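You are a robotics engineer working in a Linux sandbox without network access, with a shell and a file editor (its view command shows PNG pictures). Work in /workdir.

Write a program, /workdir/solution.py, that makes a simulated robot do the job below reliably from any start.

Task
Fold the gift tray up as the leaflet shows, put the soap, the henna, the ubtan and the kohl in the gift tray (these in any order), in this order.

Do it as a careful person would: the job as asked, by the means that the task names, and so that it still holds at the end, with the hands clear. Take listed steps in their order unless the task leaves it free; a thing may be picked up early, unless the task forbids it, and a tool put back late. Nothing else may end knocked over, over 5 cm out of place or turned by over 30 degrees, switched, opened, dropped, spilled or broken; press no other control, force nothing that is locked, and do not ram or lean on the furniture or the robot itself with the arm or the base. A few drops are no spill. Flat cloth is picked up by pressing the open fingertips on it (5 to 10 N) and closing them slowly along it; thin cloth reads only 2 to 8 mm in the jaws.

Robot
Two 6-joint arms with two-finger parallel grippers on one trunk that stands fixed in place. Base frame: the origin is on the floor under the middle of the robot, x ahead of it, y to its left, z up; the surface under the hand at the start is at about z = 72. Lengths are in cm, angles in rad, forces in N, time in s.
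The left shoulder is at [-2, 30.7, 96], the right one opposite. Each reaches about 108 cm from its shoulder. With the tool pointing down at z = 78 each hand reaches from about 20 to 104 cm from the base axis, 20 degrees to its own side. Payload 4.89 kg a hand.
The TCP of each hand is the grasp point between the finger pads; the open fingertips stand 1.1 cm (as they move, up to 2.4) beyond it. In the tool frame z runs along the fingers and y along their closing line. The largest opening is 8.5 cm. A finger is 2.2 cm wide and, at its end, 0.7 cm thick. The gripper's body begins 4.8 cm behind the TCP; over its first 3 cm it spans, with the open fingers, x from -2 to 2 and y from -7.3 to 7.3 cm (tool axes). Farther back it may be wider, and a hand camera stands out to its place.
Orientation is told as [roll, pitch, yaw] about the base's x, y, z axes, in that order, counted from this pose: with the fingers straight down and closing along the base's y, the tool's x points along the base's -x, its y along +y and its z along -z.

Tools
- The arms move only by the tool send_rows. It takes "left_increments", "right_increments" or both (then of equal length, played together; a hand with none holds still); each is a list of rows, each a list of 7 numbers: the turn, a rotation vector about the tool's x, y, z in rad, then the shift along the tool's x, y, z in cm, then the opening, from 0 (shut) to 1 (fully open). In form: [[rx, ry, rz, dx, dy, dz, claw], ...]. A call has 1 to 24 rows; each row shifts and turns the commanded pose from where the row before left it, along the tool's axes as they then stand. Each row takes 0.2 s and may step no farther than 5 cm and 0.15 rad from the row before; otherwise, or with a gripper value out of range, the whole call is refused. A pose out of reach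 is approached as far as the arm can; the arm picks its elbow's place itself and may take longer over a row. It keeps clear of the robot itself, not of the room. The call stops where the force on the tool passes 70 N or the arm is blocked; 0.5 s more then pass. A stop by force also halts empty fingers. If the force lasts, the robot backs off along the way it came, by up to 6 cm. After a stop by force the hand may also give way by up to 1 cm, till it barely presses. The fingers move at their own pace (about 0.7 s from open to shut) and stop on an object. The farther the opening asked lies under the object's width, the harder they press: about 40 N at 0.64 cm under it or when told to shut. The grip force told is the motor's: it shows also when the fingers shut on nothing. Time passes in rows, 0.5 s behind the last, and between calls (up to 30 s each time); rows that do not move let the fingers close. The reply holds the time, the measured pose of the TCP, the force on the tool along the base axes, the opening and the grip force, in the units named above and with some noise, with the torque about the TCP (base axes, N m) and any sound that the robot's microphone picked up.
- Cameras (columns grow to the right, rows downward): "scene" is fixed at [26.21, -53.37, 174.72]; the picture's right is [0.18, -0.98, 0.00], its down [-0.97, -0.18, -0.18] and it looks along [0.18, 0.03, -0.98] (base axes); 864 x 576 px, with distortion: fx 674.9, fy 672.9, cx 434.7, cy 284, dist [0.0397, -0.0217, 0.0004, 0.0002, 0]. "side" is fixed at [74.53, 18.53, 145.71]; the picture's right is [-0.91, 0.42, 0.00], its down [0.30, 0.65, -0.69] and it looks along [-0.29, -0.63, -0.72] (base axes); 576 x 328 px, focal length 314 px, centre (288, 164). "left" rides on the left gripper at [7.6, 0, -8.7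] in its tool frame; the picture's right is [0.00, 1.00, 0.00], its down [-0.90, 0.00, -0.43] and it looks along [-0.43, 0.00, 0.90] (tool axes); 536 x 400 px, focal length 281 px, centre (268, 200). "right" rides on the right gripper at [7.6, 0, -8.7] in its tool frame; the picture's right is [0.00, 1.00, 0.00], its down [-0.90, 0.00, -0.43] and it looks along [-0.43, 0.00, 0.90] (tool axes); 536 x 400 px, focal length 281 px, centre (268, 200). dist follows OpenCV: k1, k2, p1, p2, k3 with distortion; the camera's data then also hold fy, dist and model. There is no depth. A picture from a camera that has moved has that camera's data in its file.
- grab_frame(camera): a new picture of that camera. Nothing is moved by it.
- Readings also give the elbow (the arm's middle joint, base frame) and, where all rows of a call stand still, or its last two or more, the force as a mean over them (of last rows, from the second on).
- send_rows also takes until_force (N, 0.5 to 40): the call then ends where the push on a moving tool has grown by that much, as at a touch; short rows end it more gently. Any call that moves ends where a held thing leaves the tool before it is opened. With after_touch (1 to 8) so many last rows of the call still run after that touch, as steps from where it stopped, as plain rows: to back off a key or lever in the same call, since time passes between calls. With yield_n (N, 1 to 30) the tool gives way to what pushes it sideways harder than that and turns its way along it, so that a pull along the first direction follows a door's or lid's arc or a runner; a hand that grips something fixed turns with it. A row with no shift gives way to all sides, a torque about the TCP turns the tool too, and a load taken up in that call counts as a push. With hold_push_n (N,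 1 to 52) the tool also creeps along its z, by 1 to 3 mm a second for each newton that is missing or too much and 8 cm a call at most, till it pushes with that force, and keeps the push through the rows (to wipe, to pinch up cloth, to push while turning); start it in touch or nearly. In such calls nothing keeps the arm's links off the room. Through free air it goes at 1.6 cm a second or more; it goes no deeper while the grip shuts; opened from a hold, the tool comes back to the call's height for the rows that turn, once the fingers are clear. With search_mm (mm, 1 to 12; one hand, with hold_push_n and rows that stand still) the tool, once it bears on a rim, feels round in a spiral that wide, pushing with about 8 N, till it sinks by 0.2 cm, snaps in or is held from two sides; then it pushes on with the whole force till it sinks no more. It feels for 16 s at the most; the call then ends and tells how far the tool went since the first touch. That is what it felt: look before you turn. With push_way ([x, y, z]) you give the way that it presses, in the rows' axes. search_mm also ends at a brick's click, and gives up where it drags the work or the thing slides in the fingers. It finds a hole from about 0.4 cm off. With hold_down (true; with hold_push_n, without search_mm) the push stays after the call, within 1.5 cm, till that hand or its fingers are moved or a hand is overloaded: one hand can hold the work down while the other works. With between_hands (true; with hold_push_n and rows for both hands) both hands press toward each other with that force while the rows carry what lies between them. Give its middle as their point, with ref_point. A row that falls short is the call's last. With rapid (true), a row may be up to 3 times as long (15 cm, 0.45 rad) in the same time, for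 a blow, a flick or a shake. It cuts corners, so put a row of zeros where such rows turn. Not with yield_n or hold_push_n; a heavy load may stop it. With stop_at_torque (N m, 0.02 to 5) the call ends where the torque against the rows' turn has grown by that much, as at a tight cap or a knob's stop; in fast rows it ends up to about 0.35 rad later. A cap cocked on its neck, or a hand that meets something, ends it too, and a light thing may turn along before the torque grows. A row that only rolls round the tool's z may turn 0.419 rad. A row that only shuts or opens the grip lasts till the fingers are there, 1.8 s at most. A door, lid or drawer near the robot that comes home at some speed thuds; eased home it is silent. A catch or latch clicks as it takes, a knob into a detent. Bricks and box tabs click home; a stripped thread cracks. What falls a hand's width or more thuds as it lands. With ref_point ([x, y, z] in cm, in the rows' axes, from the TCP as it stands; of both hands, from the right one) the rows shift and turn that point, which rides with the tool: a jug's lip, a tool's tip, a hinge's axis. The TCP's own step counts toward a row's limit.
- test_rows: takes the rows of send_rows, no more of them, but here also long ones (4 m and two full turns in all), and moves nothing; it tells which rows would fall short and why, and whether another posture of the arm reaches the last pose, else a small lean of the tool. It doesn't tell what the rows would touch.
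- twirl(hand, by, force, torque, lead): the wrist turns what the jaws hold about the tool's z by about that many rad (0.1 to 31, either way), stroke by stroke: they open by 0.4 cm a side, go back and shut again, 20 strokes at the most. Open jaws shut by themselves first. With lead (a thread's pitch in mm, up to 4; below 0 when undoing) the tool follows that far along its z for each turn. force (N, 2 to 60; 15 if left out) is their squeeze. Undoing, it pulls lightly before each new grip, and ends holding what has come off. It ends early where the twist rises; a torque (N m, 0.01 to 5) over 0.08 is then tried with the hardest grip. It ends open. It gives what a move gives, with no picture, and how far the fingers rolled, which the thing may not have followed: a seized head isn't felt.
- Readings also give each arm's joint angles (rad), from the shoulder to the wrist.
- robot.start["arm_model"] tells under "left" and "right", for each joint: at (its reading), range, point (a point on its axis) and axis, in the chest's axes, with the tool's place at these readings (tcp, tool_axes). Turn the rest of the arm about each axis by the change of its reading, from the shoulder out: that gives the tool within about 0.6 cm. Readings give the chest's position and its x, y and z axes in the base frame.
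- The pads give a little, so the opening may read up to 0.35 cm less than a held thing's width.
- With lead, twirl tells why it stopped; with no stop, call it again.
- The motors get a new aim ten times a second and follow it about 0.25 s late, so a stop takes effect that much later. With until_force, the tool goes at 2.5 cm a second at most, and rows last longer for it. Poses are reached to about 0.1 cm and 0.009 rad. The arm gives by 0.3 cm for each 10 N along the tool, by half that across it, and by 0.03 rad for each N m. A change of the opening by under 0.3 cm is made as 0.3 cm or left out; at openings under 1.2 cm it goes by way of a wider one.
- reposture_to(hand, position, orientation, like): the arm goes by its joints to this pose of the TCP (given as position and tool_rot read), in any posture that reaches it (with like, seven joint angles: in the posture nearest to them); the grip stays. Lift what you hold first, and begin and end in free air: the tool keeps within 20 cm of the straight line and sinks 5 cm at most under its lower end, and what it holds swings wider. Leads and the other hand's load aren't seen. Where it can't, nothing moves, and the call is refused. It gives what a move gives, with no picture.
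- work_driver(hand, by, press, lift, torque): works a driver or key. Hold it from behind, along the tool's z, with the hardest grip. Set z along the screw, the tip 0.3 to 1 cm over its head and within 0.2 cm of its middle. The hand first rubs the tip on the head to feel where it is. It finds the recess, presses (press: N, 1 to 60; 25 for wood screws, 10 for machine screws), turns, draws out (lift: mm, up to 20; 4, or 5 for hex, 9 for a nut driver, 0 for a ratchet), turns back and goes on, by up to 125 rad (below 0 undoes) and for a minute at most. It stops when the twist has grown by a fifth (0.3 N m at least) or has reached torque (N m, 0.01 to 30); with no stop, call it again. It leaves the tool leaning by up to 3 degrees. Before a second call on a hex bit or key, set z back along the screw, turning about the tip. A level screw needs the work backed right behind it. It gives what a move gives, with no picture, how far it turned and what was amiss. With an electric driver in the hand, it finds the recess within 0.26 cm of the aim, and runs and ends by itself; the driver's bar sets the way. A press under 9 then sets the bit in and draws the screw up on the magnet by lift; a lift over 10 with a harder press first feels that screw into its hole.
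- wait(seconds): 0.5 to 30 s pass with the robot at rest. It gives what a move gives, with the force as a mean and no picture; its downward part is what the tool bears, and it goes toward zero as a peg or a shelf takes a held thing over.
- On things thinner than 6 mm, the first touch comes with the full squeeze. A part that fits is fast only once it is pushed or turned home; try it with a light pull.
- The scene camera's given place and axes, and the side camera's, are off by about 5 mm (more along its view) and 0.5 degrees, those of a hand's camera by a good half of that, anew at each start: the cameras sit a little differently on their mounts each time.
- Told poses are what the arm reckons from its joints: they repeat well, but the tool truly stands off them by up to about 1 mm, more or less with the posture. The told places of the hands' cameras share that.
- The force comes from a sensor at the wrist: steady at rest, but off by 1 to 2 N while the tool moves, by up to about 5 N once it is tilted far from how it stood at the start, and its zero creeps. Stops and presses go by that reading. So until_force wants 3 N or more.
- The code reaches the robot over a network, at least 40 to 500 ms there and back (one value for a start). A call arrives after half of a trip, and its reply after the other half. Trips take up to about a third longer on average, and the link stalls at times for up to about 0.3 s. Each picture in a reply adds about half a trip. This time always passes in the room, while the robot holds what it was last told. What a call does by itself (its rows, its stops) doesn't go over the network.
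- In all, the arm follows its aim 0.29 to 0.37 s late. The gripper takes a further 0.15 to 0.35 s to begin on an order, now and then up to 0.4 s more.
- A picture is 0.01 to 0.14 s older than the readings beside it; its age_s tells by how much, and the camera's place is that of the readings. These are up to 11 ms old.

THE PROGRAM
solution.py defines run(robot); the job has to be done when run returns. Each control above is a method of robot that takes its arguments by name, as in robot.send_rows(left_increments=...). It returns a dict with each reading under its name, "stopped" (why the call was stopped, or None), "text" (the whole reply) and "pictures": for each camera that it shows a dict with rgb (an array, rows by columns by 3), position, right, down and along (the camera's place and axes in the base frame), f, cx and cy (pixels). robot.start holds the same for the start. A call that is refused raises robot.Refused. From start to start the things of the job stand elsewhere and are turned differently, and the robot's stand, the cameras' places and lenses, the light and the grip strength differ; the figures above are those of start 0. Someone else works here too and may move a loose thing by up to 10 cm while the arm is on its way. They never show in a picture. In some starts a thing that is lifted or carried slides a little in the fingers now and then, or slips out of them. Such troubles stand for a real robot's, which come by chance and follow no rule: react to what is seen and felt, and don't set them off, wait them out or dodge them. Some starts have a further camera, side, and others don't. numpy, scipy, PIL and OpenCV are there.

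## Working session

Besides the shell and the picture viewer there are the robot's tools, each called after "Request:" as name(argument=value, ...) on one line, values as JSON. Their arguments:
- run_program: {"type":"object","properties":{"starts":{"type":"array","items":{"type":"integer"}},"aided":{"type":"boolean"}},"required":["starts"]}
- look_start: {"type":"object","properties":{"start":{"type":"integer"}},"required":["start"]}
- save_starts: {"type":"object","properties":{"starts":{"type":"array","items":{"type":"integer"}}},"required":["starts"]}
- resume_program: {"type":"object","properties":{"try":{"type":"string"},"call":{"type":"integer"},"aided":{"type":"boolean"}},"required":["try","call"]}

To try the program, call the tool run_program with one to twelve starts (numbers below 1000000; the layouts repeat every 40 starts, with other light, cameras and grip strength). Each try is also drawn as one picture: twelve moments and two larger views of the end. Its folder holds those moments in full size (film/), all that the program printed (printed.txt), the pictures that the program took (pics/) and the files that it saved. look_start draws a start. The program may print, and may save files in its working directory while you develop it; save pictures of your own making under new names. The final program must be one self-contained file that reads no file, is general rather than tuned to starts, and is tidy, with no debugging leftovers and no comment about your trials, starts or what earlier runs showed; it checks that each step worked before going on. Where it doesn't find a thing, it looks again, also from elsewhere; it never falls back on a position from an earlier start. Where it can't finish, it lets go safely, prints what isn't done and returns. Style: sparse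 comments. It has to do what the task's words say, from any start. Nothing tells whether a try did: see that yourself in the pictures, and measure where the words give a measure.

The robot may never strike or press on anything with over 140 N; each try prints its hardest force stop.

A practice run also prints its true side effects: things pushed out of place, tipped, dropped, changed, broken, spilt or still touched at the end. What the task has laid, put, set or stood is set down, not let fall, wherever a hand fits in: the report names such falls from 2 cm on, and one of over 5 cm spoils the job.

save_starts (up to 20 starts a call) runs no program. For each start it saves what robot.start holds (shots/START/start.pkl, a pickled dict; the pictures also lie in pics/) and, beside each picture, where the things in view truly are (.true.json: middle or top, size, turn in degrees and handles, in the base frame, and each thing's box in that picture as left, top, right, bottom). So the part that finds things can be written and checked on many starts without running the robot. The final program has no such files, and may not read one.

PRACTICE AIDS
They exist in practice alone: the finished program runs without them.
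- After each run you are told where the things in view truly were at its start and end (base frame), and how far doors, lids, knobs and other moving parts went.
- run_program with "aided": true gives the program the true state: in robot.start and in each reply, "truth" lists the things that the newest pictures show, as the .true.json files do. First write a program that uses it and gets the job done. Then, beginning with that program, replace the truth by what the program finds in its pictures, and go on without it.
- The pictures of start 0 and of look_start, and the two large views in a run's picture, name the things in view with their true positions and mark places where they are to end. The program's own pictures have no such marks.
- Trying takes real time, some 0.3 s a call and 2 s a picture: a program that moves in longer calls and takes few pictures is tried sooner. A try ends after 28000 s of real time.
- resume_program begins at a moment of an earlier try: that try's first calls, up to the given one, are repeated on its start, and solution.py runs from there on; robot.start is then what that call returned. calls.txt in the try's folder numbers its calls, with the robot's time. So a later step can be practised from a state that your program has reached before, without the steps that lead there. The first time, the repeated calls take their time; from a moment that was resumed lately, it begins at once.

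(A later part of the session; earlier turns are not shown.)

```bash
cd /workdir && wc -l src/*.py && cat src/1_geometry.py src/2_vision.py
```

```text
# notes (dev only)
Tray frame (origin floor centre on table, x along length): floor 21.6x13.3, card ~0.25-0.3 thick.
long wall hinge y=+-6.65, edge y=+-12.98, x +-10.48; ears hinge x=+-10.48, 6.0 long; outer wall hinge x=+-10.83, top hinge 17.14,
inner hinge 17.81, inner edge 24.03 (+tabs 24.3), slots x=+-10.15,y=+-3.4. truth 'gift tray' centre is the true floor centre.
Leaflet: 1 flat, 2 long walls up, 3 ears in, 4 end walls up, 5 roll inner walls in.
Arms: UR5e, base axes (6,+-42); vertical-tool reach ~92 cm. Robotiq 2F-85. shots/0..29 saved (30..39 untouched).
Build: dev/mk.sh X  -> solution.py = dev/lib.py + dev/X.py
Moves return no pictures. wrist force = force on tool (+z when pressing). stiffness ~ 0.43 cm/10N vertical. tip(w) formula in lib ok.
Commanded pose persists between calls except after a stop. 'held thing left the tool' stops calls (then cmd = measured).
Table ~125x60; blank centre 13-22 cm from front edge, rel yaw +-45; leaflet foot ~33 cm from edge; goods may lie 1-2 cm from blank.
One-hand edge pinch + roll (inner finger on floor, outer on edge): flap follows to 4-9 deg then slips; springs back to 1-2 deg.
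dev/last.sh prints last run's output; dev/mont.py out cols scale files; dev/vis.py project/ortho/load
Long wall crease: yields ~0.25 Nm (5N at 5cm, reached by ~15deg). Springback: 30->13, 87->~45, 120->~68. card/finger mu ~0.45; drag by pressing slips ~10%.
ik() in lib is exact. right arm can't tilt outward close to its base (q4 max 2.78).
resume: runs/007_start13 call 27 = blank overhanging, left holds down.
  217 src/1_geometry.py
  200 src/2_vision.py
  211 src/3_room.py
  133 src/4_arms.py
  282 src/5_bench.py
  216 src/6_job.py
 1259 total
"""Folds the gift tray from its flat blank, then sets the four goods in it.

Lengths are in cm, forces in N, joint angles in rad and all other angles in degrees.
A spot is (x, y, yaw) on the table; its own x points right, y to the back and z up.
A pose is (TCP position, tool axes, opening).
"""
from functools import lru_cache
from itertools import product

import cv2
import numpy as np
from scipy.spatial.distance import cdist
from scipy.spatial.transform import Rotation

X, Y, Z = np.eye(3)
TABLE_Z = 72.0
TABLE_SIZE = (124.0, 59.2)
LEAFLET_WIDTH, LEAFLET_PROFILE = 42.0, ((-9.6, 0), (4.6, 27), (9.6, 0))
GOODS = {'soap': (7.5, 4.8, 2.6), 'henna': (8.0, 5.0, 2.2),
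         'ubtan': (4.8, 4.8, 3.0), 'kohl': (4.0, 4.0, 2.2)}
JARS = ('ubtan', 'kohl')
GRIP_HEIGHT = 0.5
# Spots in the tray, in an order that leaves room for the fingers and the knuckles.
PLACES = {'kohl': (-0.3, 4.1, -90), 'henna': (4.8, 0.1, -33.5),
          'ubtan': (0.5, -3.7, -97), 'soap': (-5.1, 0, -27)}

# The blank: where its creases run and how long its panels are.
CARD = 0.3
WALL_Y, WALL = 6.65, 6.33
EAR_X = 10.48
EAR = [(0, 0.3), (6.27, 0.35), (6.27, 4.55), (3.7, 5.9), (0, 6.13)]
END_X, OUTER, STRIP, INNER = 10.83, 6.31, 0.67, 6.22


class Unfinished(Exception):
    """A step could not be done."""


def vec(*values):
    return np.array(values, float)


def cos_sin(angle):
    return np.cos(np.radians(angle)), np.sin(np.radians(angle))


def wrap(angle, period=360):
    return (angle + period / 2) % period - period / 2


def turn(axis, angle):
    return cv2.Rodrigues(axis * np.radians(angle))[0]


def to_base(spot, points):
    return np.asarray(points, float) @ turn(Z, spot[2]).T + vec(*spot[:2], TABLE_Z)


def to_local(spot, points):
    return (np.asarray(points, float) - vec(*spot[:2], TABLE_Z)) @ turn(Z, spot[2])


def moved(spot, x, y, yaw=0):
    return vec(*to_base(spot, (x, y, 0))[:2], spot[2] + yaw)


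def centre(spot):
    return vec(*spot[:2], TABLE_Z)


def rectangle(length, width):
    return vec((-1, -1), (1, -1), (1, 1), (-1, 1)) * (length / 2, width / 2)


def prism(outline, low, high):
    return vec(*[(x, y, z) for z in (low, high) for x, y in outline])


def box_gap(points, half):
    """Signed distance of points from a box that is centred on the origin."""
    over = np.abs(points[..., :len(half)]) - half
    return np.linalg.norm(np.maximum(over, 0), axis=-1) + np.minimum(over.max(-1), 0)


def good_shape(name):
    length, width, height = GOODS[name]
    if name in JARS:
        return [prism(np.transpose(cos_sin(np.arange(0, 360, 20))) * width / 2, 0, height)]
    return [prism(rectangle(length, width), 0, height)]


def leaflet_shape():
    return [vec(*[(k * LEAFLET_WIDTH / 2, y, z) for k in (-1, 1) for y, z in LEAFLET_PROFILE])]


def on_wall(sy, angle, points):
    """Tray coordinates of points given along, up and inward of a long wall."""
    c, s = cos_sin(angle)
    return points @ vec(X, (0, sy * c, s), (0, -sy * s, c)) + (0, sy * WALL_Y, CARD / 2)


def on_ear(sx, angle, points):
    """Wall coordinates of points given along, up and inward of an ear."""
    c, s = cos_sin(angle)
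    return points @ vec((sx * c, 0, s), Y, (-sx * s, 0, c)) + (sx * EAR_X, 0, 0)


def tray_shape(folds):
    """The panels, for crease angles keyed (0, sy) for walls, (sx, sy) ears, (sx, 0) ends."""
    panels = [prism(rectangle(2 * END_X, 2 * WALL_Y), 0, CARD)]
    wall = prism(rectangle(2 * EAR_X, WALL) + (0, WALL / 2), -CARD / 2, CARD / 2)
    ear = prism(EAR, -CARD / 2, CARD / 2)
    for sy in (-1, 1):
        for part in (wall, on_ear(-1, folds[-1, sy], ear), on_ear(1, folds[1, sy], ear)):
            panels.append(on_wall(sy, folds[0, sy], part))
    for sx in (-1, 1):
        crease = vec(sx * END_X, 0, CARD / 2)
        sizes = (OUTER, 13.6), (STRIP, 12.7), (INNER, 12.5)
        for (length, width), angle in zip(sizes, np.cumsum(folds[sx, 0])):
            c, s = cos_sin(angle)
            axes = vec((sx * c, 0, s), Y, (-sx * s, 0, c))
            outline = rectangle(length, width) + (length / 2, 0)
            panels.append(prism(outline, -CARD / 2, CARD / 2) @ axes + crease)
            crease = crease + length * axes[0]
    return panels


def flat_folds():
    folds = dict.fromkeys(product((-1, 0, 1), (-1, 1)), 0)
    return {**folds, (-1, 0): (0, 0, 0), (1, 0): (0, 0, 0)}


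SIDE = {'left': -1, 'right': 1}
OTHER = {'left': 'right', 'right': 'left'}
SHOULDER = {'left': vec(6, 42, 96), 'right': vec(6, -42, 96)}
UPPER_ARM, FOREARM, WRIST_SIDE, WRIST_OUT, TOOL = 42.5, 39.2, 13.4, 10.0, 24.2
JOINT_RANGE = vec((-2.9, -1.6, 0.3, -1.1, 0.5, -3.0), (2.9, 1.9, 2.75, 4.7, 2.64, 3.0))
DOWN = np.diag([-1.0, 1.0, -1.0])
OPEN = 8.5
STIFFNESS = 25.0


def tip_length(opening):
    """How far the fingertips stand beyond the TCP."""
    return np.sqrt(5.75 ** 2 - (opening / 2 - 0.57) ** 2) - 3.3


def tip_pose(spot, point, camera=-90, opening=0, lean=(0, 0)):
    """Fingertips down at a point of the spot, with the hand's camera at that bearing."""
    axes = (turn(Z, spot[2]) @ turn(X, -lean[1]) @ turn(Y, lean[0])
            @ turn(Z, camera + 180) @ DOWN)
    return to_base(spot, point) - axes[:, 2] * tip_length(opening), axes, opening


def raised(pose, height):
    return pose[0] + Z * height, pose[1], pose[2]


def joints_for(hand, pose):
    """The six joint angles for a pose, or None where it is out of reach."""
    mirror = vec(1, SIDE[hand], 1)
    x, z = pose[1][:, 0] * mirror, pose[1][:, 2] * mirror
    wrist = (pose[0] - SHOULDER[hand]) * mirror - TOOL * z
    radius = np.hypot(*wrist[:2])
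    if radius < 20:
        return None
    pan = np.arctan2(wrist[1], wrist[0]) - np.arcsin(WRIST_SIDE / radius)
    wrist, x, z = vec(wrist, x, z) @ turn(Z, np.degrees(pan))
    out = vec(-z[2], 0, z[0]) / np.hypot(z[0], z[2])
    ahead, _, up = wrist - WRIST_OUT * out
    bend = (ahead ** 2 + up ** 2 - UPPER_ARM ** 2 - FOREARM ** 2) / (2 * UPPER_ARM * FOREARM)
    if abs(bend) > 1:
        return None
    elbow = np.arccos(bend)
    lift = np.arctan2(ahead, up) - np.arctan2(FOREARM * np.sin(elbow), UPPER_ARM + FOREARM * bend)
    roll = np.arctan2(np.linalg.det([x, out, z]), -x @ out)
    q = vec(pan, lift, elbow, lift + elbow + np.arctan2(out[2], out[0]), np.arccos(z[1]), roll)
    return q if (q > JOINT_RANGE[0]).all() and (q < JOINT_RANGE[1]).all() else None


def arm_at(hand, q):
    """TCP position, tool axes and the links (two ends and a radius each) at joint angles."""
    pan, lift, elbow, pitch, swing, roll = q
    knee = UPPER_ARM * vec(np.sin(lift), 0, np.cos(lift))
    cuff = knee + FOREARM * vec(np.sin(lift + elbow), 0, np.cos(lift + elbow))
    out = vec(np.cos(pitch - lift - elbow), 0, np.sin(pitch - lift - elbow))
    z = Y * np.cos(swing) + vec(out[2], 0, -out[0]) * np.sin(swing)
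    x = np.cross(out, z) * np.sin(roll) - out * np.cos(roll)
    wrist = cuff + WRIST_SIDE * Y + WRIST_OUT * out
    basis = turn(Z, np.degrees(pan)).T * (1, SIDE[hand], 1)
    ends = vec((0 * Y, 14 * Y), (14 * Y, knee + 14 * Y), (knee + 14 * Y, knee), (knee, cuff),
               (cuff, cuff + WRIST_SIDE * Y), (wrist - 11 * out, wrist),
               (wrist - 2 * z, wrist + 13 * z)) @ basis + SHOULDER[hand]
    position = (wrist + TOOL * z) @ basis + SHOULDER[hand]
    x, z = x @ basis, z @ basis
    links = [(*pair, radius) for pair, radius in zip(ends, (7.5, 7, 7, 5.5, 5, 5, 4.5))]
    return position, np.column_stack([x, np.cross(z, x), z]), links


def hand_links(pose):
    """Camera, fingers and knuckles, each as two ends and a radius."""
    position, axes, opening = pose
    tip, half = tip_length(opening), opening / 2
    parts = [((4, 0, -12), (8, 0, -10.5), 2.6)]
    for k in (-1, 1):
        parts += [((0, k * (half + 0.3), tip - 0.9), (0, k * (half + 0.3), tip - 4), 1.2),
                  ((0, k * (half + 1.2), tip - 5.5), (0, k * (4.3 + half / 4), -6.8), 2.1),
                  ((0, k * (half + 1.2), tip - 5.5), (0, k * 1.5, -8.5), 2.1)]
    return [(position + axes @ a, position + axes @ b, radius) for a, b, radius in parts]


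def balls_of(links):
    """Rows of centre and radius that fill the links."""
    share = np.linspace(0, 1, 7)[:, None]
    return np.vstack([vec(*a, r) * (1 - share) + vec(*b, r) * share for a, b, r in links])


NEIGHBOURS = vec(*[step for step in product((0, -1, 1), repeat=3) if any(step)])
BALL = NEIGHBOURS / np.linalg.norm(NEIGHBOURS, axis=1, keepdims=True)


class View:
    """A picture, sorted by colour into table, card and the rest, less what the arms hide."""

    def __init__(self, picture, links, weight=1.0, shift=0.0):
        self.camera, self.weight = picture, weight
        self.eye = vec(*picture['position']) + shift
        self.axes = vec(picture['right'], picture['down'], picture['along']).T
        self.rgb = cv2.GaussianBlur(np.asarray(picture['rgb'], np.float32), (0, 0), 0.8)
        self.clear = ~self.paint([np.vstack([a + 1.15 * r * BALL, b + 1.15 * r * BALL])
                                  for a, b, r in links if np.linalg.norm(b - self.eye) > 4])
        red, green, blue = np.log(self.rgb + 12).transpose(2, 0, 1)
        tones = np.dstack([red - blue, green - (red + blue) / 2, blue])
        bluish = self.clear & (tones[..., 0] < -0.2) & (abs(tones[..., 1] - 0.04) < 0.08)
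        tones -= np.median(tones[bluish], 0) if bluish.sum() > 2000 else (-0.4, 0.04, 4.8)
        self.warm, self.green, self.light = tones.transpose(2, 0, 1)
        blue = (self.warm < 0.27) & (self.green < 0.15) & (self.light > -0.9)
        level = cv2.blur(self.light * blue, (41, 41)) / (cv2.blur(1.0 * blue, (41, 41)) + 1e-3)
        self.table = blue & (self.light > level - 0.33)
        self.card = ~self.table & (self.green < -0.065) & (self.light > -1.2)

    def project(self, points):
        camera = self.camera
        x, y, depth = np.moveaxis((points - self.eye) @ self.axes, -1, 0)
        x, y = x / np.maximum(depth, 0.5), y / np.maximum(depth, 0.5)
        if camera.get('dist') is not None:
            k1, k2, p1, p2, k3 = camera['dist']
            r = np.minimum(x * x + y * y, 1.2)
            gain, near = 1 + r * (k1 + r * (k2 + r * k3)), r < 1.2
            x, y = (x * gain + near * (2 * p1 * x * y + p2 * (r + 2 * x * x)),
                    y * gain + near * (2 * p2 * x * y + p1 * (r + 2 * y * y)))
        return np.stack([camera['f'] * x + camera['cx'] - 0.5,
                         camera.get('fy', camera['f']) * y + camera['cy'] - 0.5], -1)

    def ground(self, column, row, height):
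        """Roughly where a pixel's ray meets a level above the table."""
        camera = self.camera
        ray = self.axes @ (column - camera['cx'], row - camera['cy'], camera['f'])
        return (self.eye + ray * (TABLE_Z + height - self.eye[2]) / ray[2])[:2]

    def paint(self, solids, spot=None):
        """The pixels that convex solids cover."""
        points = np.vstack(solids) if spot is None else to_base(spot, np.vstack(solids))
        ahead = (points - self.eye) @ self.axes[:, 2] > 0.5
        pixels = np.round(self.project(points) * 16).astype(np.int32)
        mask, first = np.zeros(self.rgb.shape[:2], np.uint8), 0
        for last in np.cumsum([len(solid) for solid in solids]):
            if ahead[first:last].any():
                cv2.fillConvexPoly(mask, cv2.convexHull(pixels[first:last]), 1, cv2.LINE_8, 4)
            first = last
        return mask.view(bool)

    def sample(self, image, points):
        """Values of an image at a grid of points, 0 outside the picture."""
        pixels = self.project(points).astype(np.float32)
        return cv2.remap(image.astype(np.float32), pixels, None, cv2.INTER_LINEAR)

    def ballot(self, votes):
        return self, (votes * self.clear * self.weight).astype(np.float32)

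    def votes(self, own, table):
        """For each pixel, how much it speaks for a thing of that colour on the table."""
        rest = np.where(self.paint([prism(rectangle(*TABLE_SIZE), 0, 0)], table), 0.3, -0.3)
        return np.where(self.table, -1, np.where(own, 1, rest))


def support(ballots, solids, spot):
    return sum(float(votes[view.paint(solids, spot)].sum()) for view, votes in ballots)


def fit(ballots, solids, spot, step=1.0, finest=0.05):
    """Shifts and turns a shape until its outline gathers the most votes."""
    degrees_per_cm = np.degrees(1 / np.abs(np.vstack(solids)[:, :2]).max())
    best = support(ballots, solids, spot)
    while step >= finest:
        before = best
        for change in NEIGHBOURS * (step, step, step * degrees_per_cm):
            score = support(ballots, solids, moved(spot, *change))
            if score > best:
                best, spot = score, moved(spot, *change)
        if best == before:
            step /= 2
    return spot


def search(ballots, solids, yaws):
    """The best spot for a flat shape anywhere round the robot, to about 2 cm."""
    xs, ys = np.arange(-20, 150, 2.0), np.arange(-140, 140, 2.0)
    grid = np.stack(np.meshgrid(xs, ys, [TABLE_Z]), -1)[:, :, 0]
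    plan = sum(view.sample(votes, grid) for view, votes in ballots)
    found = []
    for yaw in yaws:
        stamp = np.zeros((81, 81), np.float32)
        for solid in solids:
            corners = np.round((solid @ turn(Z, yaw).T)[:, :2] / 2 + 40).astype(np.int32)
            cv2.fillConvexPoly(stamp, cv2.convexHull(corners), 1)
        scores = cv2.filter2D(plan, -1, stamp, borderType=cv2.BORDER_CONSTANT)
        _, score, _, (column, row) = cv2.minMaxLoc(scores)
        found.append((score, xs[column], ys[row], yaw))
    return vec(*max(found)[1:])


def find_table(views):
    ballots = [view.ballot(view.table - 0.4) for view in views]
    top = [prism(rectangle(*TABLE_SIZE), 0, 0)]
    return fit(ballots, top, search(ballots, top, range(-165, -10, 5)), 2, 0.2)


def find_blank(views, table):
    ballots = [view.ballot(view.card - 0.5) for view in views]
    blank = tray_shape(flat_folds())
    return fit(ballots, blank, search(ballots, blank, table[2] + np.arange(-90, 90, 6)), 1, 0.1)


def find_leaflet(views, table, tray_solids):
    ballots = []
    for view in views:
        white = (view.warm < 0.65) & (view.light > -0.1) & ~view.card
        ballots.append(view.ballot(view.votes(white, table) * ~view.paint(tray_solids)))
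    shape = leaflet_shape()
    spots = [moved(table, x, y) for x in range(-42, 43, 6) for y in range(-20, 21, 5)]
    return fit(ballots, shape, max(spots, key=lambda spot: support(ballots, shape, spot)), 2, 0.2)


def follow_tray(views, tray, folds, table, leaflet):
    """Where the tray now lies near that spot, and the share of its outline that shows card."""
    shape = tray_shape(folds)
    ballots = []
    for view in views:
        votes = view.votes(view.card, table)
        if leaflet is not None:
            votes = np.where(view.paint(leaflet_shape(), leaflet), view.card - 0.7, votes)
        ballots.append(view.ballot(votes))
    spots = [moved(tray, x, y) for x, y in product(range(-12, 13, 3), repeat=2)]
    tray = fit(ballots, shape, max(spots, key=lambda spot: support(ballots, shape, spot)))
    seen = np.concatenate([view.card[view.paint(shape, tray) & view.clear] for view in views])
    return tray, seen.sum() / max(len(seen), 2000)


def crease_angle(view, tray, folds, crease):
    """The angle of a standing wall or ear, from the fluted edge that it shows; else 0."""
    sx, sy = crease
    angles = np.arange(-30 if sx else 40, 126.0)
    if sx:
        along = np.arange(1.5, 6.1, 0.1)
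        up = np.interp(along, *np.transpose(EAR[:1:-1]))
        edge = np.column_stack([along, up, 0 * along])
        lines = [on_wall(sy, folds[0, sy], on_ear(sx, angle, edge)) for angle in angles]
    else:
        edge = np.arange(-10, 10, 0.1)[:, None] * X + WALL * Y
        lines = [on_wall(sy, angle, edge) for angle in angles]
    lines = to_base(tray, lines)
    green = view.sample(view.rgb[..., 1], lines)
    usable = view.sample(view.clear & ~view.table, lines) > 0.5
    ripple = np.abs(green[:, :-8] + green[:, 8:] - 2 * green[:, 4:-4])
    scores = (np.minimum(ripple, 60) * (usable[:, :-8] & usable[:, 8:])).mean(1)
    scores = np.convolve(scores, np.ones(3) / 3, 'same')
    return angles[scores.argmax()] if scores.max() > 8 else 0, scores.max()


def name_by_colour(red, green, blue):
    hue = np.degrees(np.arctan2(np.sqrt(3) * (green - blue), 2 * red - green - blue))
    if hue > 80 and green - blue > 15:
        return 'henna'
    if red - blue < 55 and red < 215:
        return 'kohl'
    return 'ubtan' if hue > 38 else 'soap'


def find_goods(view, table, known_solids):
    """The goods that a picture shows lying free on the table, by name."""
    top = view.paint([prism(rectangle(*np.subtract(TABLE_SIZE, 1)), 0, 0)], table)
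    free = view.clear & ~view.paint(known_solids)
    blobs = (top & free & ~view.table).astype(np.uint8)
    count, labels = cv2.connectedComponents(cv2.morphologyEx(blobs, cv2.MORPH_OPEN, np.ones((7, 7))))
    found = {}
    for label in range(1, count):
        blob = labels == label
        core = cv2.erode(blob.astype(np.uint8), np.ones((5, 5))).view(bool)
        name = name_by_colour(*view.rgb[core].mean(0))
        shape = good_shape(name)
        ballots = [(view, (np.where(blob, 1, np.where(view.table, -1, -0.2)) * free))]
        row, column = np.argwhere(blob).mean(0)
        x, y = view.ground(column, row, GOODS[name][2] / 2)
        spot = max((vec(x, y, yaw) for yaw in range(0, 180, 15)),
                   key=lambda spot: support(ballots, shape, spot))
        if not 0.4 < blob.sum() / max(view.paint(shape, spot).sum(), 1) < 2:
            continue
        spot = fit(ballots, shape, spot, 0.5)
        outline = view.paint(shape, spot)
        whole = cv2.contourArea(cv2.convexHull(view.project(to_base(spot, shape[0])).astype('f')))
        match = (outline & blob).sum() / max((outline | blob).sum(), whole)
        if match > max(0.73, found.get(name, (0,))[0]):
            found[name] = match, spot
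    return found
```

```bash
cd /workdir && cat src/3_room.py src/4_arms.py
```

```text
class Room:
    """Where everything is, and how much space that leaves."""

    def __init__(self):
        self.table = self.leaflet = self.tray = None
        self.folds = flat_folds()
        self.goods = {}

    def tray_solids(self):
        return [to_base(self.tray, panel) for panel in tray_shape(self.folds)]

    def table_margin(self, points):
        return -box_gap(to_local(self.table, points), np.divide(TABLE_SIZE, 2)).max()

    def gaps(self, points):
        """Distances from the leaflet, the room's walls and the robot's trunk."""
        x, y, z = to_local(self.leaflet, points).T
        face = np.max([0.465 * z - 0.885 * (y + 9.6), 0.18 * z + 0.98 * (y - 9.6), z - 27], 0)
        flank = np.abs(x) - LEAFLET_WIDTH / 2
        leaflet = np.where((face > 0) & (flank > 0), np.hypot(face, flank), np.maximum(face, flank))
        walls = (np.divide(TABLE_SIZE, 2) - to_local(self.table, points)[:, :2]).min(1)
        trunk = box_gap(points - (2.25, 0, 77.7), (14.25, 55.5, 2)) - 0.7
        return np.min([leaflet, walls, trunk], 0)

    def clearance(self, hand, pose, others=None):
        """The arm's least gap to the room, itself and other balls; below 0 if out of reach."""
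        q = joints_for(hand, pose)
        if q is None:
            return -9.0
        links = arm_at(hand, q)[2]
        gripper = balls_of(hand_links(pose))
        balls = np.vstack([balls_of(links[2:]), gripper])
        gap = min((self.gaps(balls[:, :3]) - balls[:, 3]).min(),
                  ball_gap(gripper, balls_of(links[:4])))
        return gap if others is None else min(gap, ball_gap(balls, others))

    def comfort(self, poses, wanted=0.0):
        """0 where one of the poses is barely possible, 1 where all have room to spare."""
        ease = 1.0
        for hand, pose in poses:
            q = joints_for(hand, pose)
            ease = -1 if q is None else min(ease, (q[2] - 0.3) / 0.5, (2.78 - q[2]) / 0.25)
            if ease < wanted:
                return ease
        for hand, pose in poses:
            ease = min(ease, self.clearance(hand, pose) / 3)
            if ease < wanted:
                break
        return ease

    def station_comfort(self, spot, stage, wanted=0.0):
        poses, touches = stage_poses(spot, *stage)
        floor = prism(rectangle(2 * END_X, 2 * WALL_Y), 0, 0)
        ease = min(self.table_margin(to_base(spot, [*floor, *touches])) - 0.4,
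                   self.gaps(to_base(spot, self.tray_rim)).min() / 1.5)
        return ease if ease < wanted else min(ease, self.comfort(poses, wanted))

    def best_station(self, stages):
        """The spot for the tray and the stage that give most comfort for least rearranging."""
        def effort(spot):
            return 0.1 + np.hypot(*(spot - self.tray)[:2]) / 250 + abs(spot[2] - self.tray[2]) / 500

        for stage in stages:
            ease = self.station_comfort(self.tray, stage)
            if ease > 0.65:
                return self.tray, stage, ease
        grid = product(range(-36, 37, 4), np.arange(-21, 6, 1.0), range(-40, 61, 10))
        spots = [moved(self.table, *place) for place in grid]
        best, choice = -0.5, None
        for cost, spot in [(0, self.tray)] + sorted(((effort(s), s) for s in spots),
                                                    key=lambda pair: pair[0]):
            if 1 - cost <= best:
                break
            for stage in stages:
                wanted = max(best + cost + 0.01, 0.25)
                ease = self.station_comfort(spot, stage, wanted)
                route = ease >= wanted and self.route(spot)
                if route:
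                    score = ease - cost - 0.1 * len(self.in_the_way(route, stage))
                    if score > best:
                        best, choice = score, (spot, stage, ease)
        if choice is None:
            raise Unfinished('there is no place where both hands can work on the tray')
        return choice

    def route(self, goal):
        """Spots along which the tray slides to the goal without meeting the room."""
        least = min(1, self.gaps(to_base(self.tray, self.tray_rim)).min()) - 0.2
        front = vec(*turn(Z, self.table[2])[:2] @ -Y, 0)
        for drop, (shift, spin) in product((0, 3, 6), ((0.5, 0.5), (0.1, 0.9), (0.9, 0.1))):
            via = self.tray + (goal - self.tray) * (shift, shift, spin) + drop * front
            spots = [self.tray]
            for end in (via, goal):
                count = int(np.linalg.norm((end - spots[-1]) * (1, 1, 0.4)) / 2) + 2
                spots += list(np.linspace(spots[-1], end, count)[1:])
            if all(self.gaps(to_base(spot, self.tray_rim)).min() > least
                   and self.table_margin(centre(spot)) > 6 for spot in spots):
                return spots
        return []

    def work_gaps(self, points, route, stage):
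        """Distances of table points from the sliding tray and from the fingers at work."""
        gaps = []
        for panel in tray_shape(self.folds):
            low, high = panel.min(0), panel.max(0)
            gaps += [box_gap(to_local(spot, points) - (low + high) / 2, (high - low)[:2] / 2)
                     for spot in route]
        for _, pose in stage_poses(route[-1], *stage)[0]:
            gaps += [np.hypot(*(points[:, :2] - ball[:2]).T) - ball[3]
                     for ball in balls_of(hand_links(pose)) if ball[2] - ball[3] < TABLE_Z + 3]
        return np.min(gaps, 0)

    def in_the_way(self, route, stage):
        return [name for name, spot in self.goods.items()
                if self.work_gaps(to_base(spot, rim_of(good_shape(name))), route, stage).min() < 1.5]

    @property
    def tray_rim(self):
        return tray_rim(tuple(self.folds.items()))

    def goods_gap(self, points, but):
        """Level distance of points from the tray and from all goods but one."""
        gaps = [np.linalg.norm(points[:, None, :2] - to_base(self.tray, self.tray_rim)[:, :2], axis=2).min(),
                box_gap(to_local(self.tray, points), (END_X, WALL_Y)).min()]
        gaps += [box_gap(to_local(spot, points), np.divide(GOODS[name][:2], 2)).min()
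                 for name, spot in self.goods.items() if name != but]
        return min(gaps)

    def grips(self, name, spot):
        """Ways to take a thing from above, best first: comfort, hand and the gripped spot."""
        found = []
        tray = np.c_[to_base(self.tray, self.tray_rim), np.zeros(len(self.tray_rim))]
        others = [np.c_[to_base(place, rim), np.zeros(len(rim))] for other, place in self.goods.items()
                  if other != name for rim in [rim_of(good_shape(other))]]
        others = np.vstack([tray[tray[:, 2] > TABLE_Z + 1], *others, (0, 0, 0, 0)])
        for hand, yaw in product(SIDE, range(0, 360, 30 if name in JARS else 180)):
            held = spot + (0, 0, yaw)
            pose = grip_pose(held, 0, GOODS[name][1] + 2)
            ease = min(self.comfort([(hand, pose), (hand, raised(pose, 10))]),
                       ball_gap(balls_of(hand_links(pose)), others) / 2 + 0.4)
            if ease > 0.15:
                found.append((ease - abs(joints_for(hand, pose)[5]) / 20, hand, held))
        return sorted(found, key=lambda grip: -grip[0])


def ball_gap(first, second):
    return (cdist(first[:, :3], second[:, :3]) - first[:, 3:] - second[:, 3]).min()


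def rim_of(solids):
    """Points about 1.5 cm apart along the edges of prisms."""
    return np.vstack([np.linspace(a, b, int(np.linalg.norm(b - a) / 1.5) + 1, endpoint=False)
                      for solid in solids for face in np.split(solid, 2)
                      for a, b in zip(face, np.roll(face, 1, 0))])


@lru_cache
def tray_rim(folds):
    return rim_of(tray_shape(dict(folds)))


def grip_pose(spot, height, opening):
    return tip_pose(spot, (0, 0, GRIP_HEIGHT + height), 0, opening)


def look_pose(spot, hand, camera=-90):
    return tip_pose(spot, (8 * SIDE[hand], -1, 20), camera)


def hold_pose(spot, hand, y, height):
    """The holding hand leans out over its own end, farther while a long wall swings in."""
    x, lean = (4.5, 25) if y else (4, 15)
    return tip_pose(spot, (SIDE[hand] * x, y, height), lean=(SIDE[hand] * lean, 0))


def outward(hand):
    """The bearing that puts a hand's camera over its own end of the tray."""
    return 90 * SIDE[hand] - 90


def ear_pose(spot, sx, sy, angle, height=2.5):
    """Shut fingers behind an ear at that angle, leaning so that their tips touch first."""
    c, s = cos_sin(angle)
    behind = 1.1 * abs(c) + 0.75 * abs(s) + CARD / 2
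    point = sx * (EAR_X + 4.5 * c + behind * s), sy * (WALL_Y - 4.5 * s + behind * c), height
    return tip_pose(spot, point, lean=(sx * 11 * s, sy * 7 * c))


def stage_poses(spot, kind, hand):
    """The outermost poses of a stage, and the tray points where it touches the table."""
    k = SIDE[hand]
    if kind == 'pack':
        poses = [(hand, tip_pose(spot, (x, 0, z), -90, 5)) for x in (-6, 6) for z in (1, 12)]
        return poses + [(OTHER[hand], pose) for _, pose in poses], []
    poses = [look_pose(spot, hand)]
    if kind == 'walls':
        touches = [(3.5 * k, sy * 14.2, 0) for sy in (-1, 1)]
        holds = (-1.8, 1.8)
        for sy in (-1, 1):
            poses += [tip_pose(spot, (5 * k, sy * 14.8, 0)),
                      tip_pose(spot, (3.5 * k, sy * 9.7, 0), outward(hand), OPEN, (0, sy * 3))]
    else:
        touches, holds = [(25.5 * k, 0, 0)], (0,)
        poses += [ear_pose(spot, k, sy, angle) for sy in (-1, 1) for angle in (-45, 30, 150)]
        poses += [tip_pose(spot, (20.7 * k, 0, 0), -90, OPEN),
                  tip_pose(spot, (26 * k, 0, 0), outward(hand)),
                  tip_pose(spot, (8 * k, 0, 7), outward(hand))]
    return ([(hand, pose) for pose in poses]
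            + [(OTHER[hand], hold_pose(spot, OTHER[hand], y, 0)) for y in holds]), touches


class Stopped(Exception):
    """A move met something, or the hand lost what it held."""


class Arms:
    """Moves one hand at a time and takes the pictures."""

    REST = {'left': vec(48, 38, -90), 'right': vec(38, -72, -135)}

    def __init__(self, robot, room):
        self.robot, self.room, self.reading = robot, room, robot.start
        self.aim = {hand: self.pose(hand) for hand in SIDE}
        self.camera_error = {hand: np.zeros(3) for hand in SIDE}

    def pose(self, hand):
        axes = Rotation.from_euler('xyz', self.reading[hand + '_tool_rot']).as_matrix() @ DOWN
        opening = np.clip(self.reading[hand + '_opening'], 0, OPEN)
        return vec(*self.reading[hand + '_position']), axes, opening

    def tip(self, hand):
        position, axes, opening = self.pose(hand)
        return position + axes[:, 2] * tip_length(opening)

    def force(self, hand):
        return vec(*self.reading[hand + '_wrist_force'])

    def joints(self, hand):
        return np.delete(self.reading[hand + '_joint angles'], 2)

    def links(self, hand):
        return arm_at(hand, self.joints(hand))[2] + hand_links(self.pose(hand))

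    def view(self, camera):
        picture = self.robot.grab_frame(camera=camera)['pictures'][camera]
        links = self.links('left') + self.links('right')
        if camera not in SIDE:
            return View(picture, links, weight=0.3)
        return View(picture, links, shift=-self.pose(camera)[1] @ self.camera_error[camera])

    def wait(self, seconds):
        self.reading = self.robot.wait(seconds=seconds)

    def aim_here(self, hand):
        self.aim[hand] = (*self.pose(hand)[:2], self.aim[hand][2])

    def rows(self, hand, poses, step):
        """Rows through the poses, each with the aim it leaves; rounding is carried on."""
        position, axes, opening = self.aim[hand]
        for goal in poses:
            start = position, axes, opening
            swing = Rotation.from_matrix(axes.T @ goal[1]).as_rotvec()
            count = int(max(np.linalg.norm(goal[0] - position) / step,
                            np.linalg.norm(swing) / 0.14)) + 1
            for share in np.arange(1, count + 1) / count:
                shift = ((start[0] + (goal[0] - start[0]) * share - position) @ axes).round(2)
                spin = Rotation.from_matrix(axes.T @ start[1]) * Rotation.from_rotvec(swing * share)
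                spin = spin.as_rotvec().round(3)
                opening = start[2] + (goal[2] - start[2]) * share
                position = position + axes @ shift
                axes = axes @ Rotation.from_rotvec(spin).as_matrix()
                row = vec(*spin, *shift, np.clip(opening / OPEN, 0, 1)).tolist()
                yield row, (position, axes, opening)

    def feel(self, hand, poses, step=4.5, **options):
        """Goes through the poses and tells whether something stopped the hand."""
        plan = list(self.rows(hand, poses, step))
        for first in range(0, len(plan), 24):
            rows, aims = zip(*plan[first:first + 24])
            self.reading = self.robot.send_rows(**{hand + '_increments': list(rows)}, **options)
            self.aim[hand] = aims[-1]
            if self.reading['stopped']:
                for either in SIDE:
                    self.aim_here(either)
                return True
        return False

    def move(self, hand, poses, step=4.5, **options):
        if self.feel(hand, poses, step, **options):
            raise Stopped(self.reading['stopped'])

    def lift(self, hand, height):
        self.move(hand, [raised(self.aim[hand], height)])

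    def set_opening(self, hand, opening):
        self.move(hand, [(*self.aim[hand][:2], opening)])

    def travel(self, hand, goal):
        """Goes through free air, by way of higher places where the short way is barred."""
        start, others = self.aim[hand], balls_of(self.links(OTHER[hand]))
        gaps = [self.room.clearance(hand, pose, others) for pose in (start, goal)]
        if gaps[1] < -0.5:
            raise Stopped('the pose is out of reach or too tight')
        if np.abs(goal[0] - start[0]).max() < 0.02 and np.allclose(goal[1], start[1], atol=0.005) \
                and abs(goal[2] - start[2]) < 0.05:
            return
        detours = [[]] + [[at_height(start, z), at_height(goal, z)] for z in (18, 26, 34)]
        detours.append([at_height(start, 34), self.rest_pose(hand, goal[2]), at_height(goal, 34)])
        for detour in detours:
            path = joint_path(hand, [start, *detour, goal])
            if path and all(self.room.clearance(hand, pose, others) > min(2.5, *gaps) - 0.5
                            for pose in path):
                self.move(hand, path, 4.9)
                if np.linalg.norm(self.pose(hand)[0] - goal[0]) > 1.5:
                    self.aim_here(hand)
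                    raise Stopped('the arm fell short')
                return
        raise Stopped('there is no free way')

    def rest_pose(self, hand, opening):
        return tip_pose(self.REST[hand], (0, 0, 32), -90, opening)

    def rest(self, hand):
        self.travel(hand, self.rest_pose(hand, self.aim[hand][2]))


def at_height(pose, height):
    return raised(pose, max(0, TABLE_Z + height - pose[0][2]))


def joint_path(hand, poses):
    """Poses in between, even in the joints and in height; none if one is out of reach."""
    path, angles = [], [joints_for(hand, pose) for pose in poses]
    if any(q is None for q in angles):
        return path
    for a, b, qa, qb in zip(poses, poses[1:], angles, angles[1:]):
        count = int(max(np.linalg.norm(b[0] - a[0]) / 3.8, np.abs(qb - qa).max() / 0.13)) + 1
        for share in np.arange(1, count + 1) / count:
            position, axes, _ = arm_at(hand, qa + (qb - qa) * share)
            position[2] = a[0][2] + (b[0][2] - a[0][2]) * share
            path.append((position, axes, a[2] + (b[2] - a[2]) * share))
    return path
```

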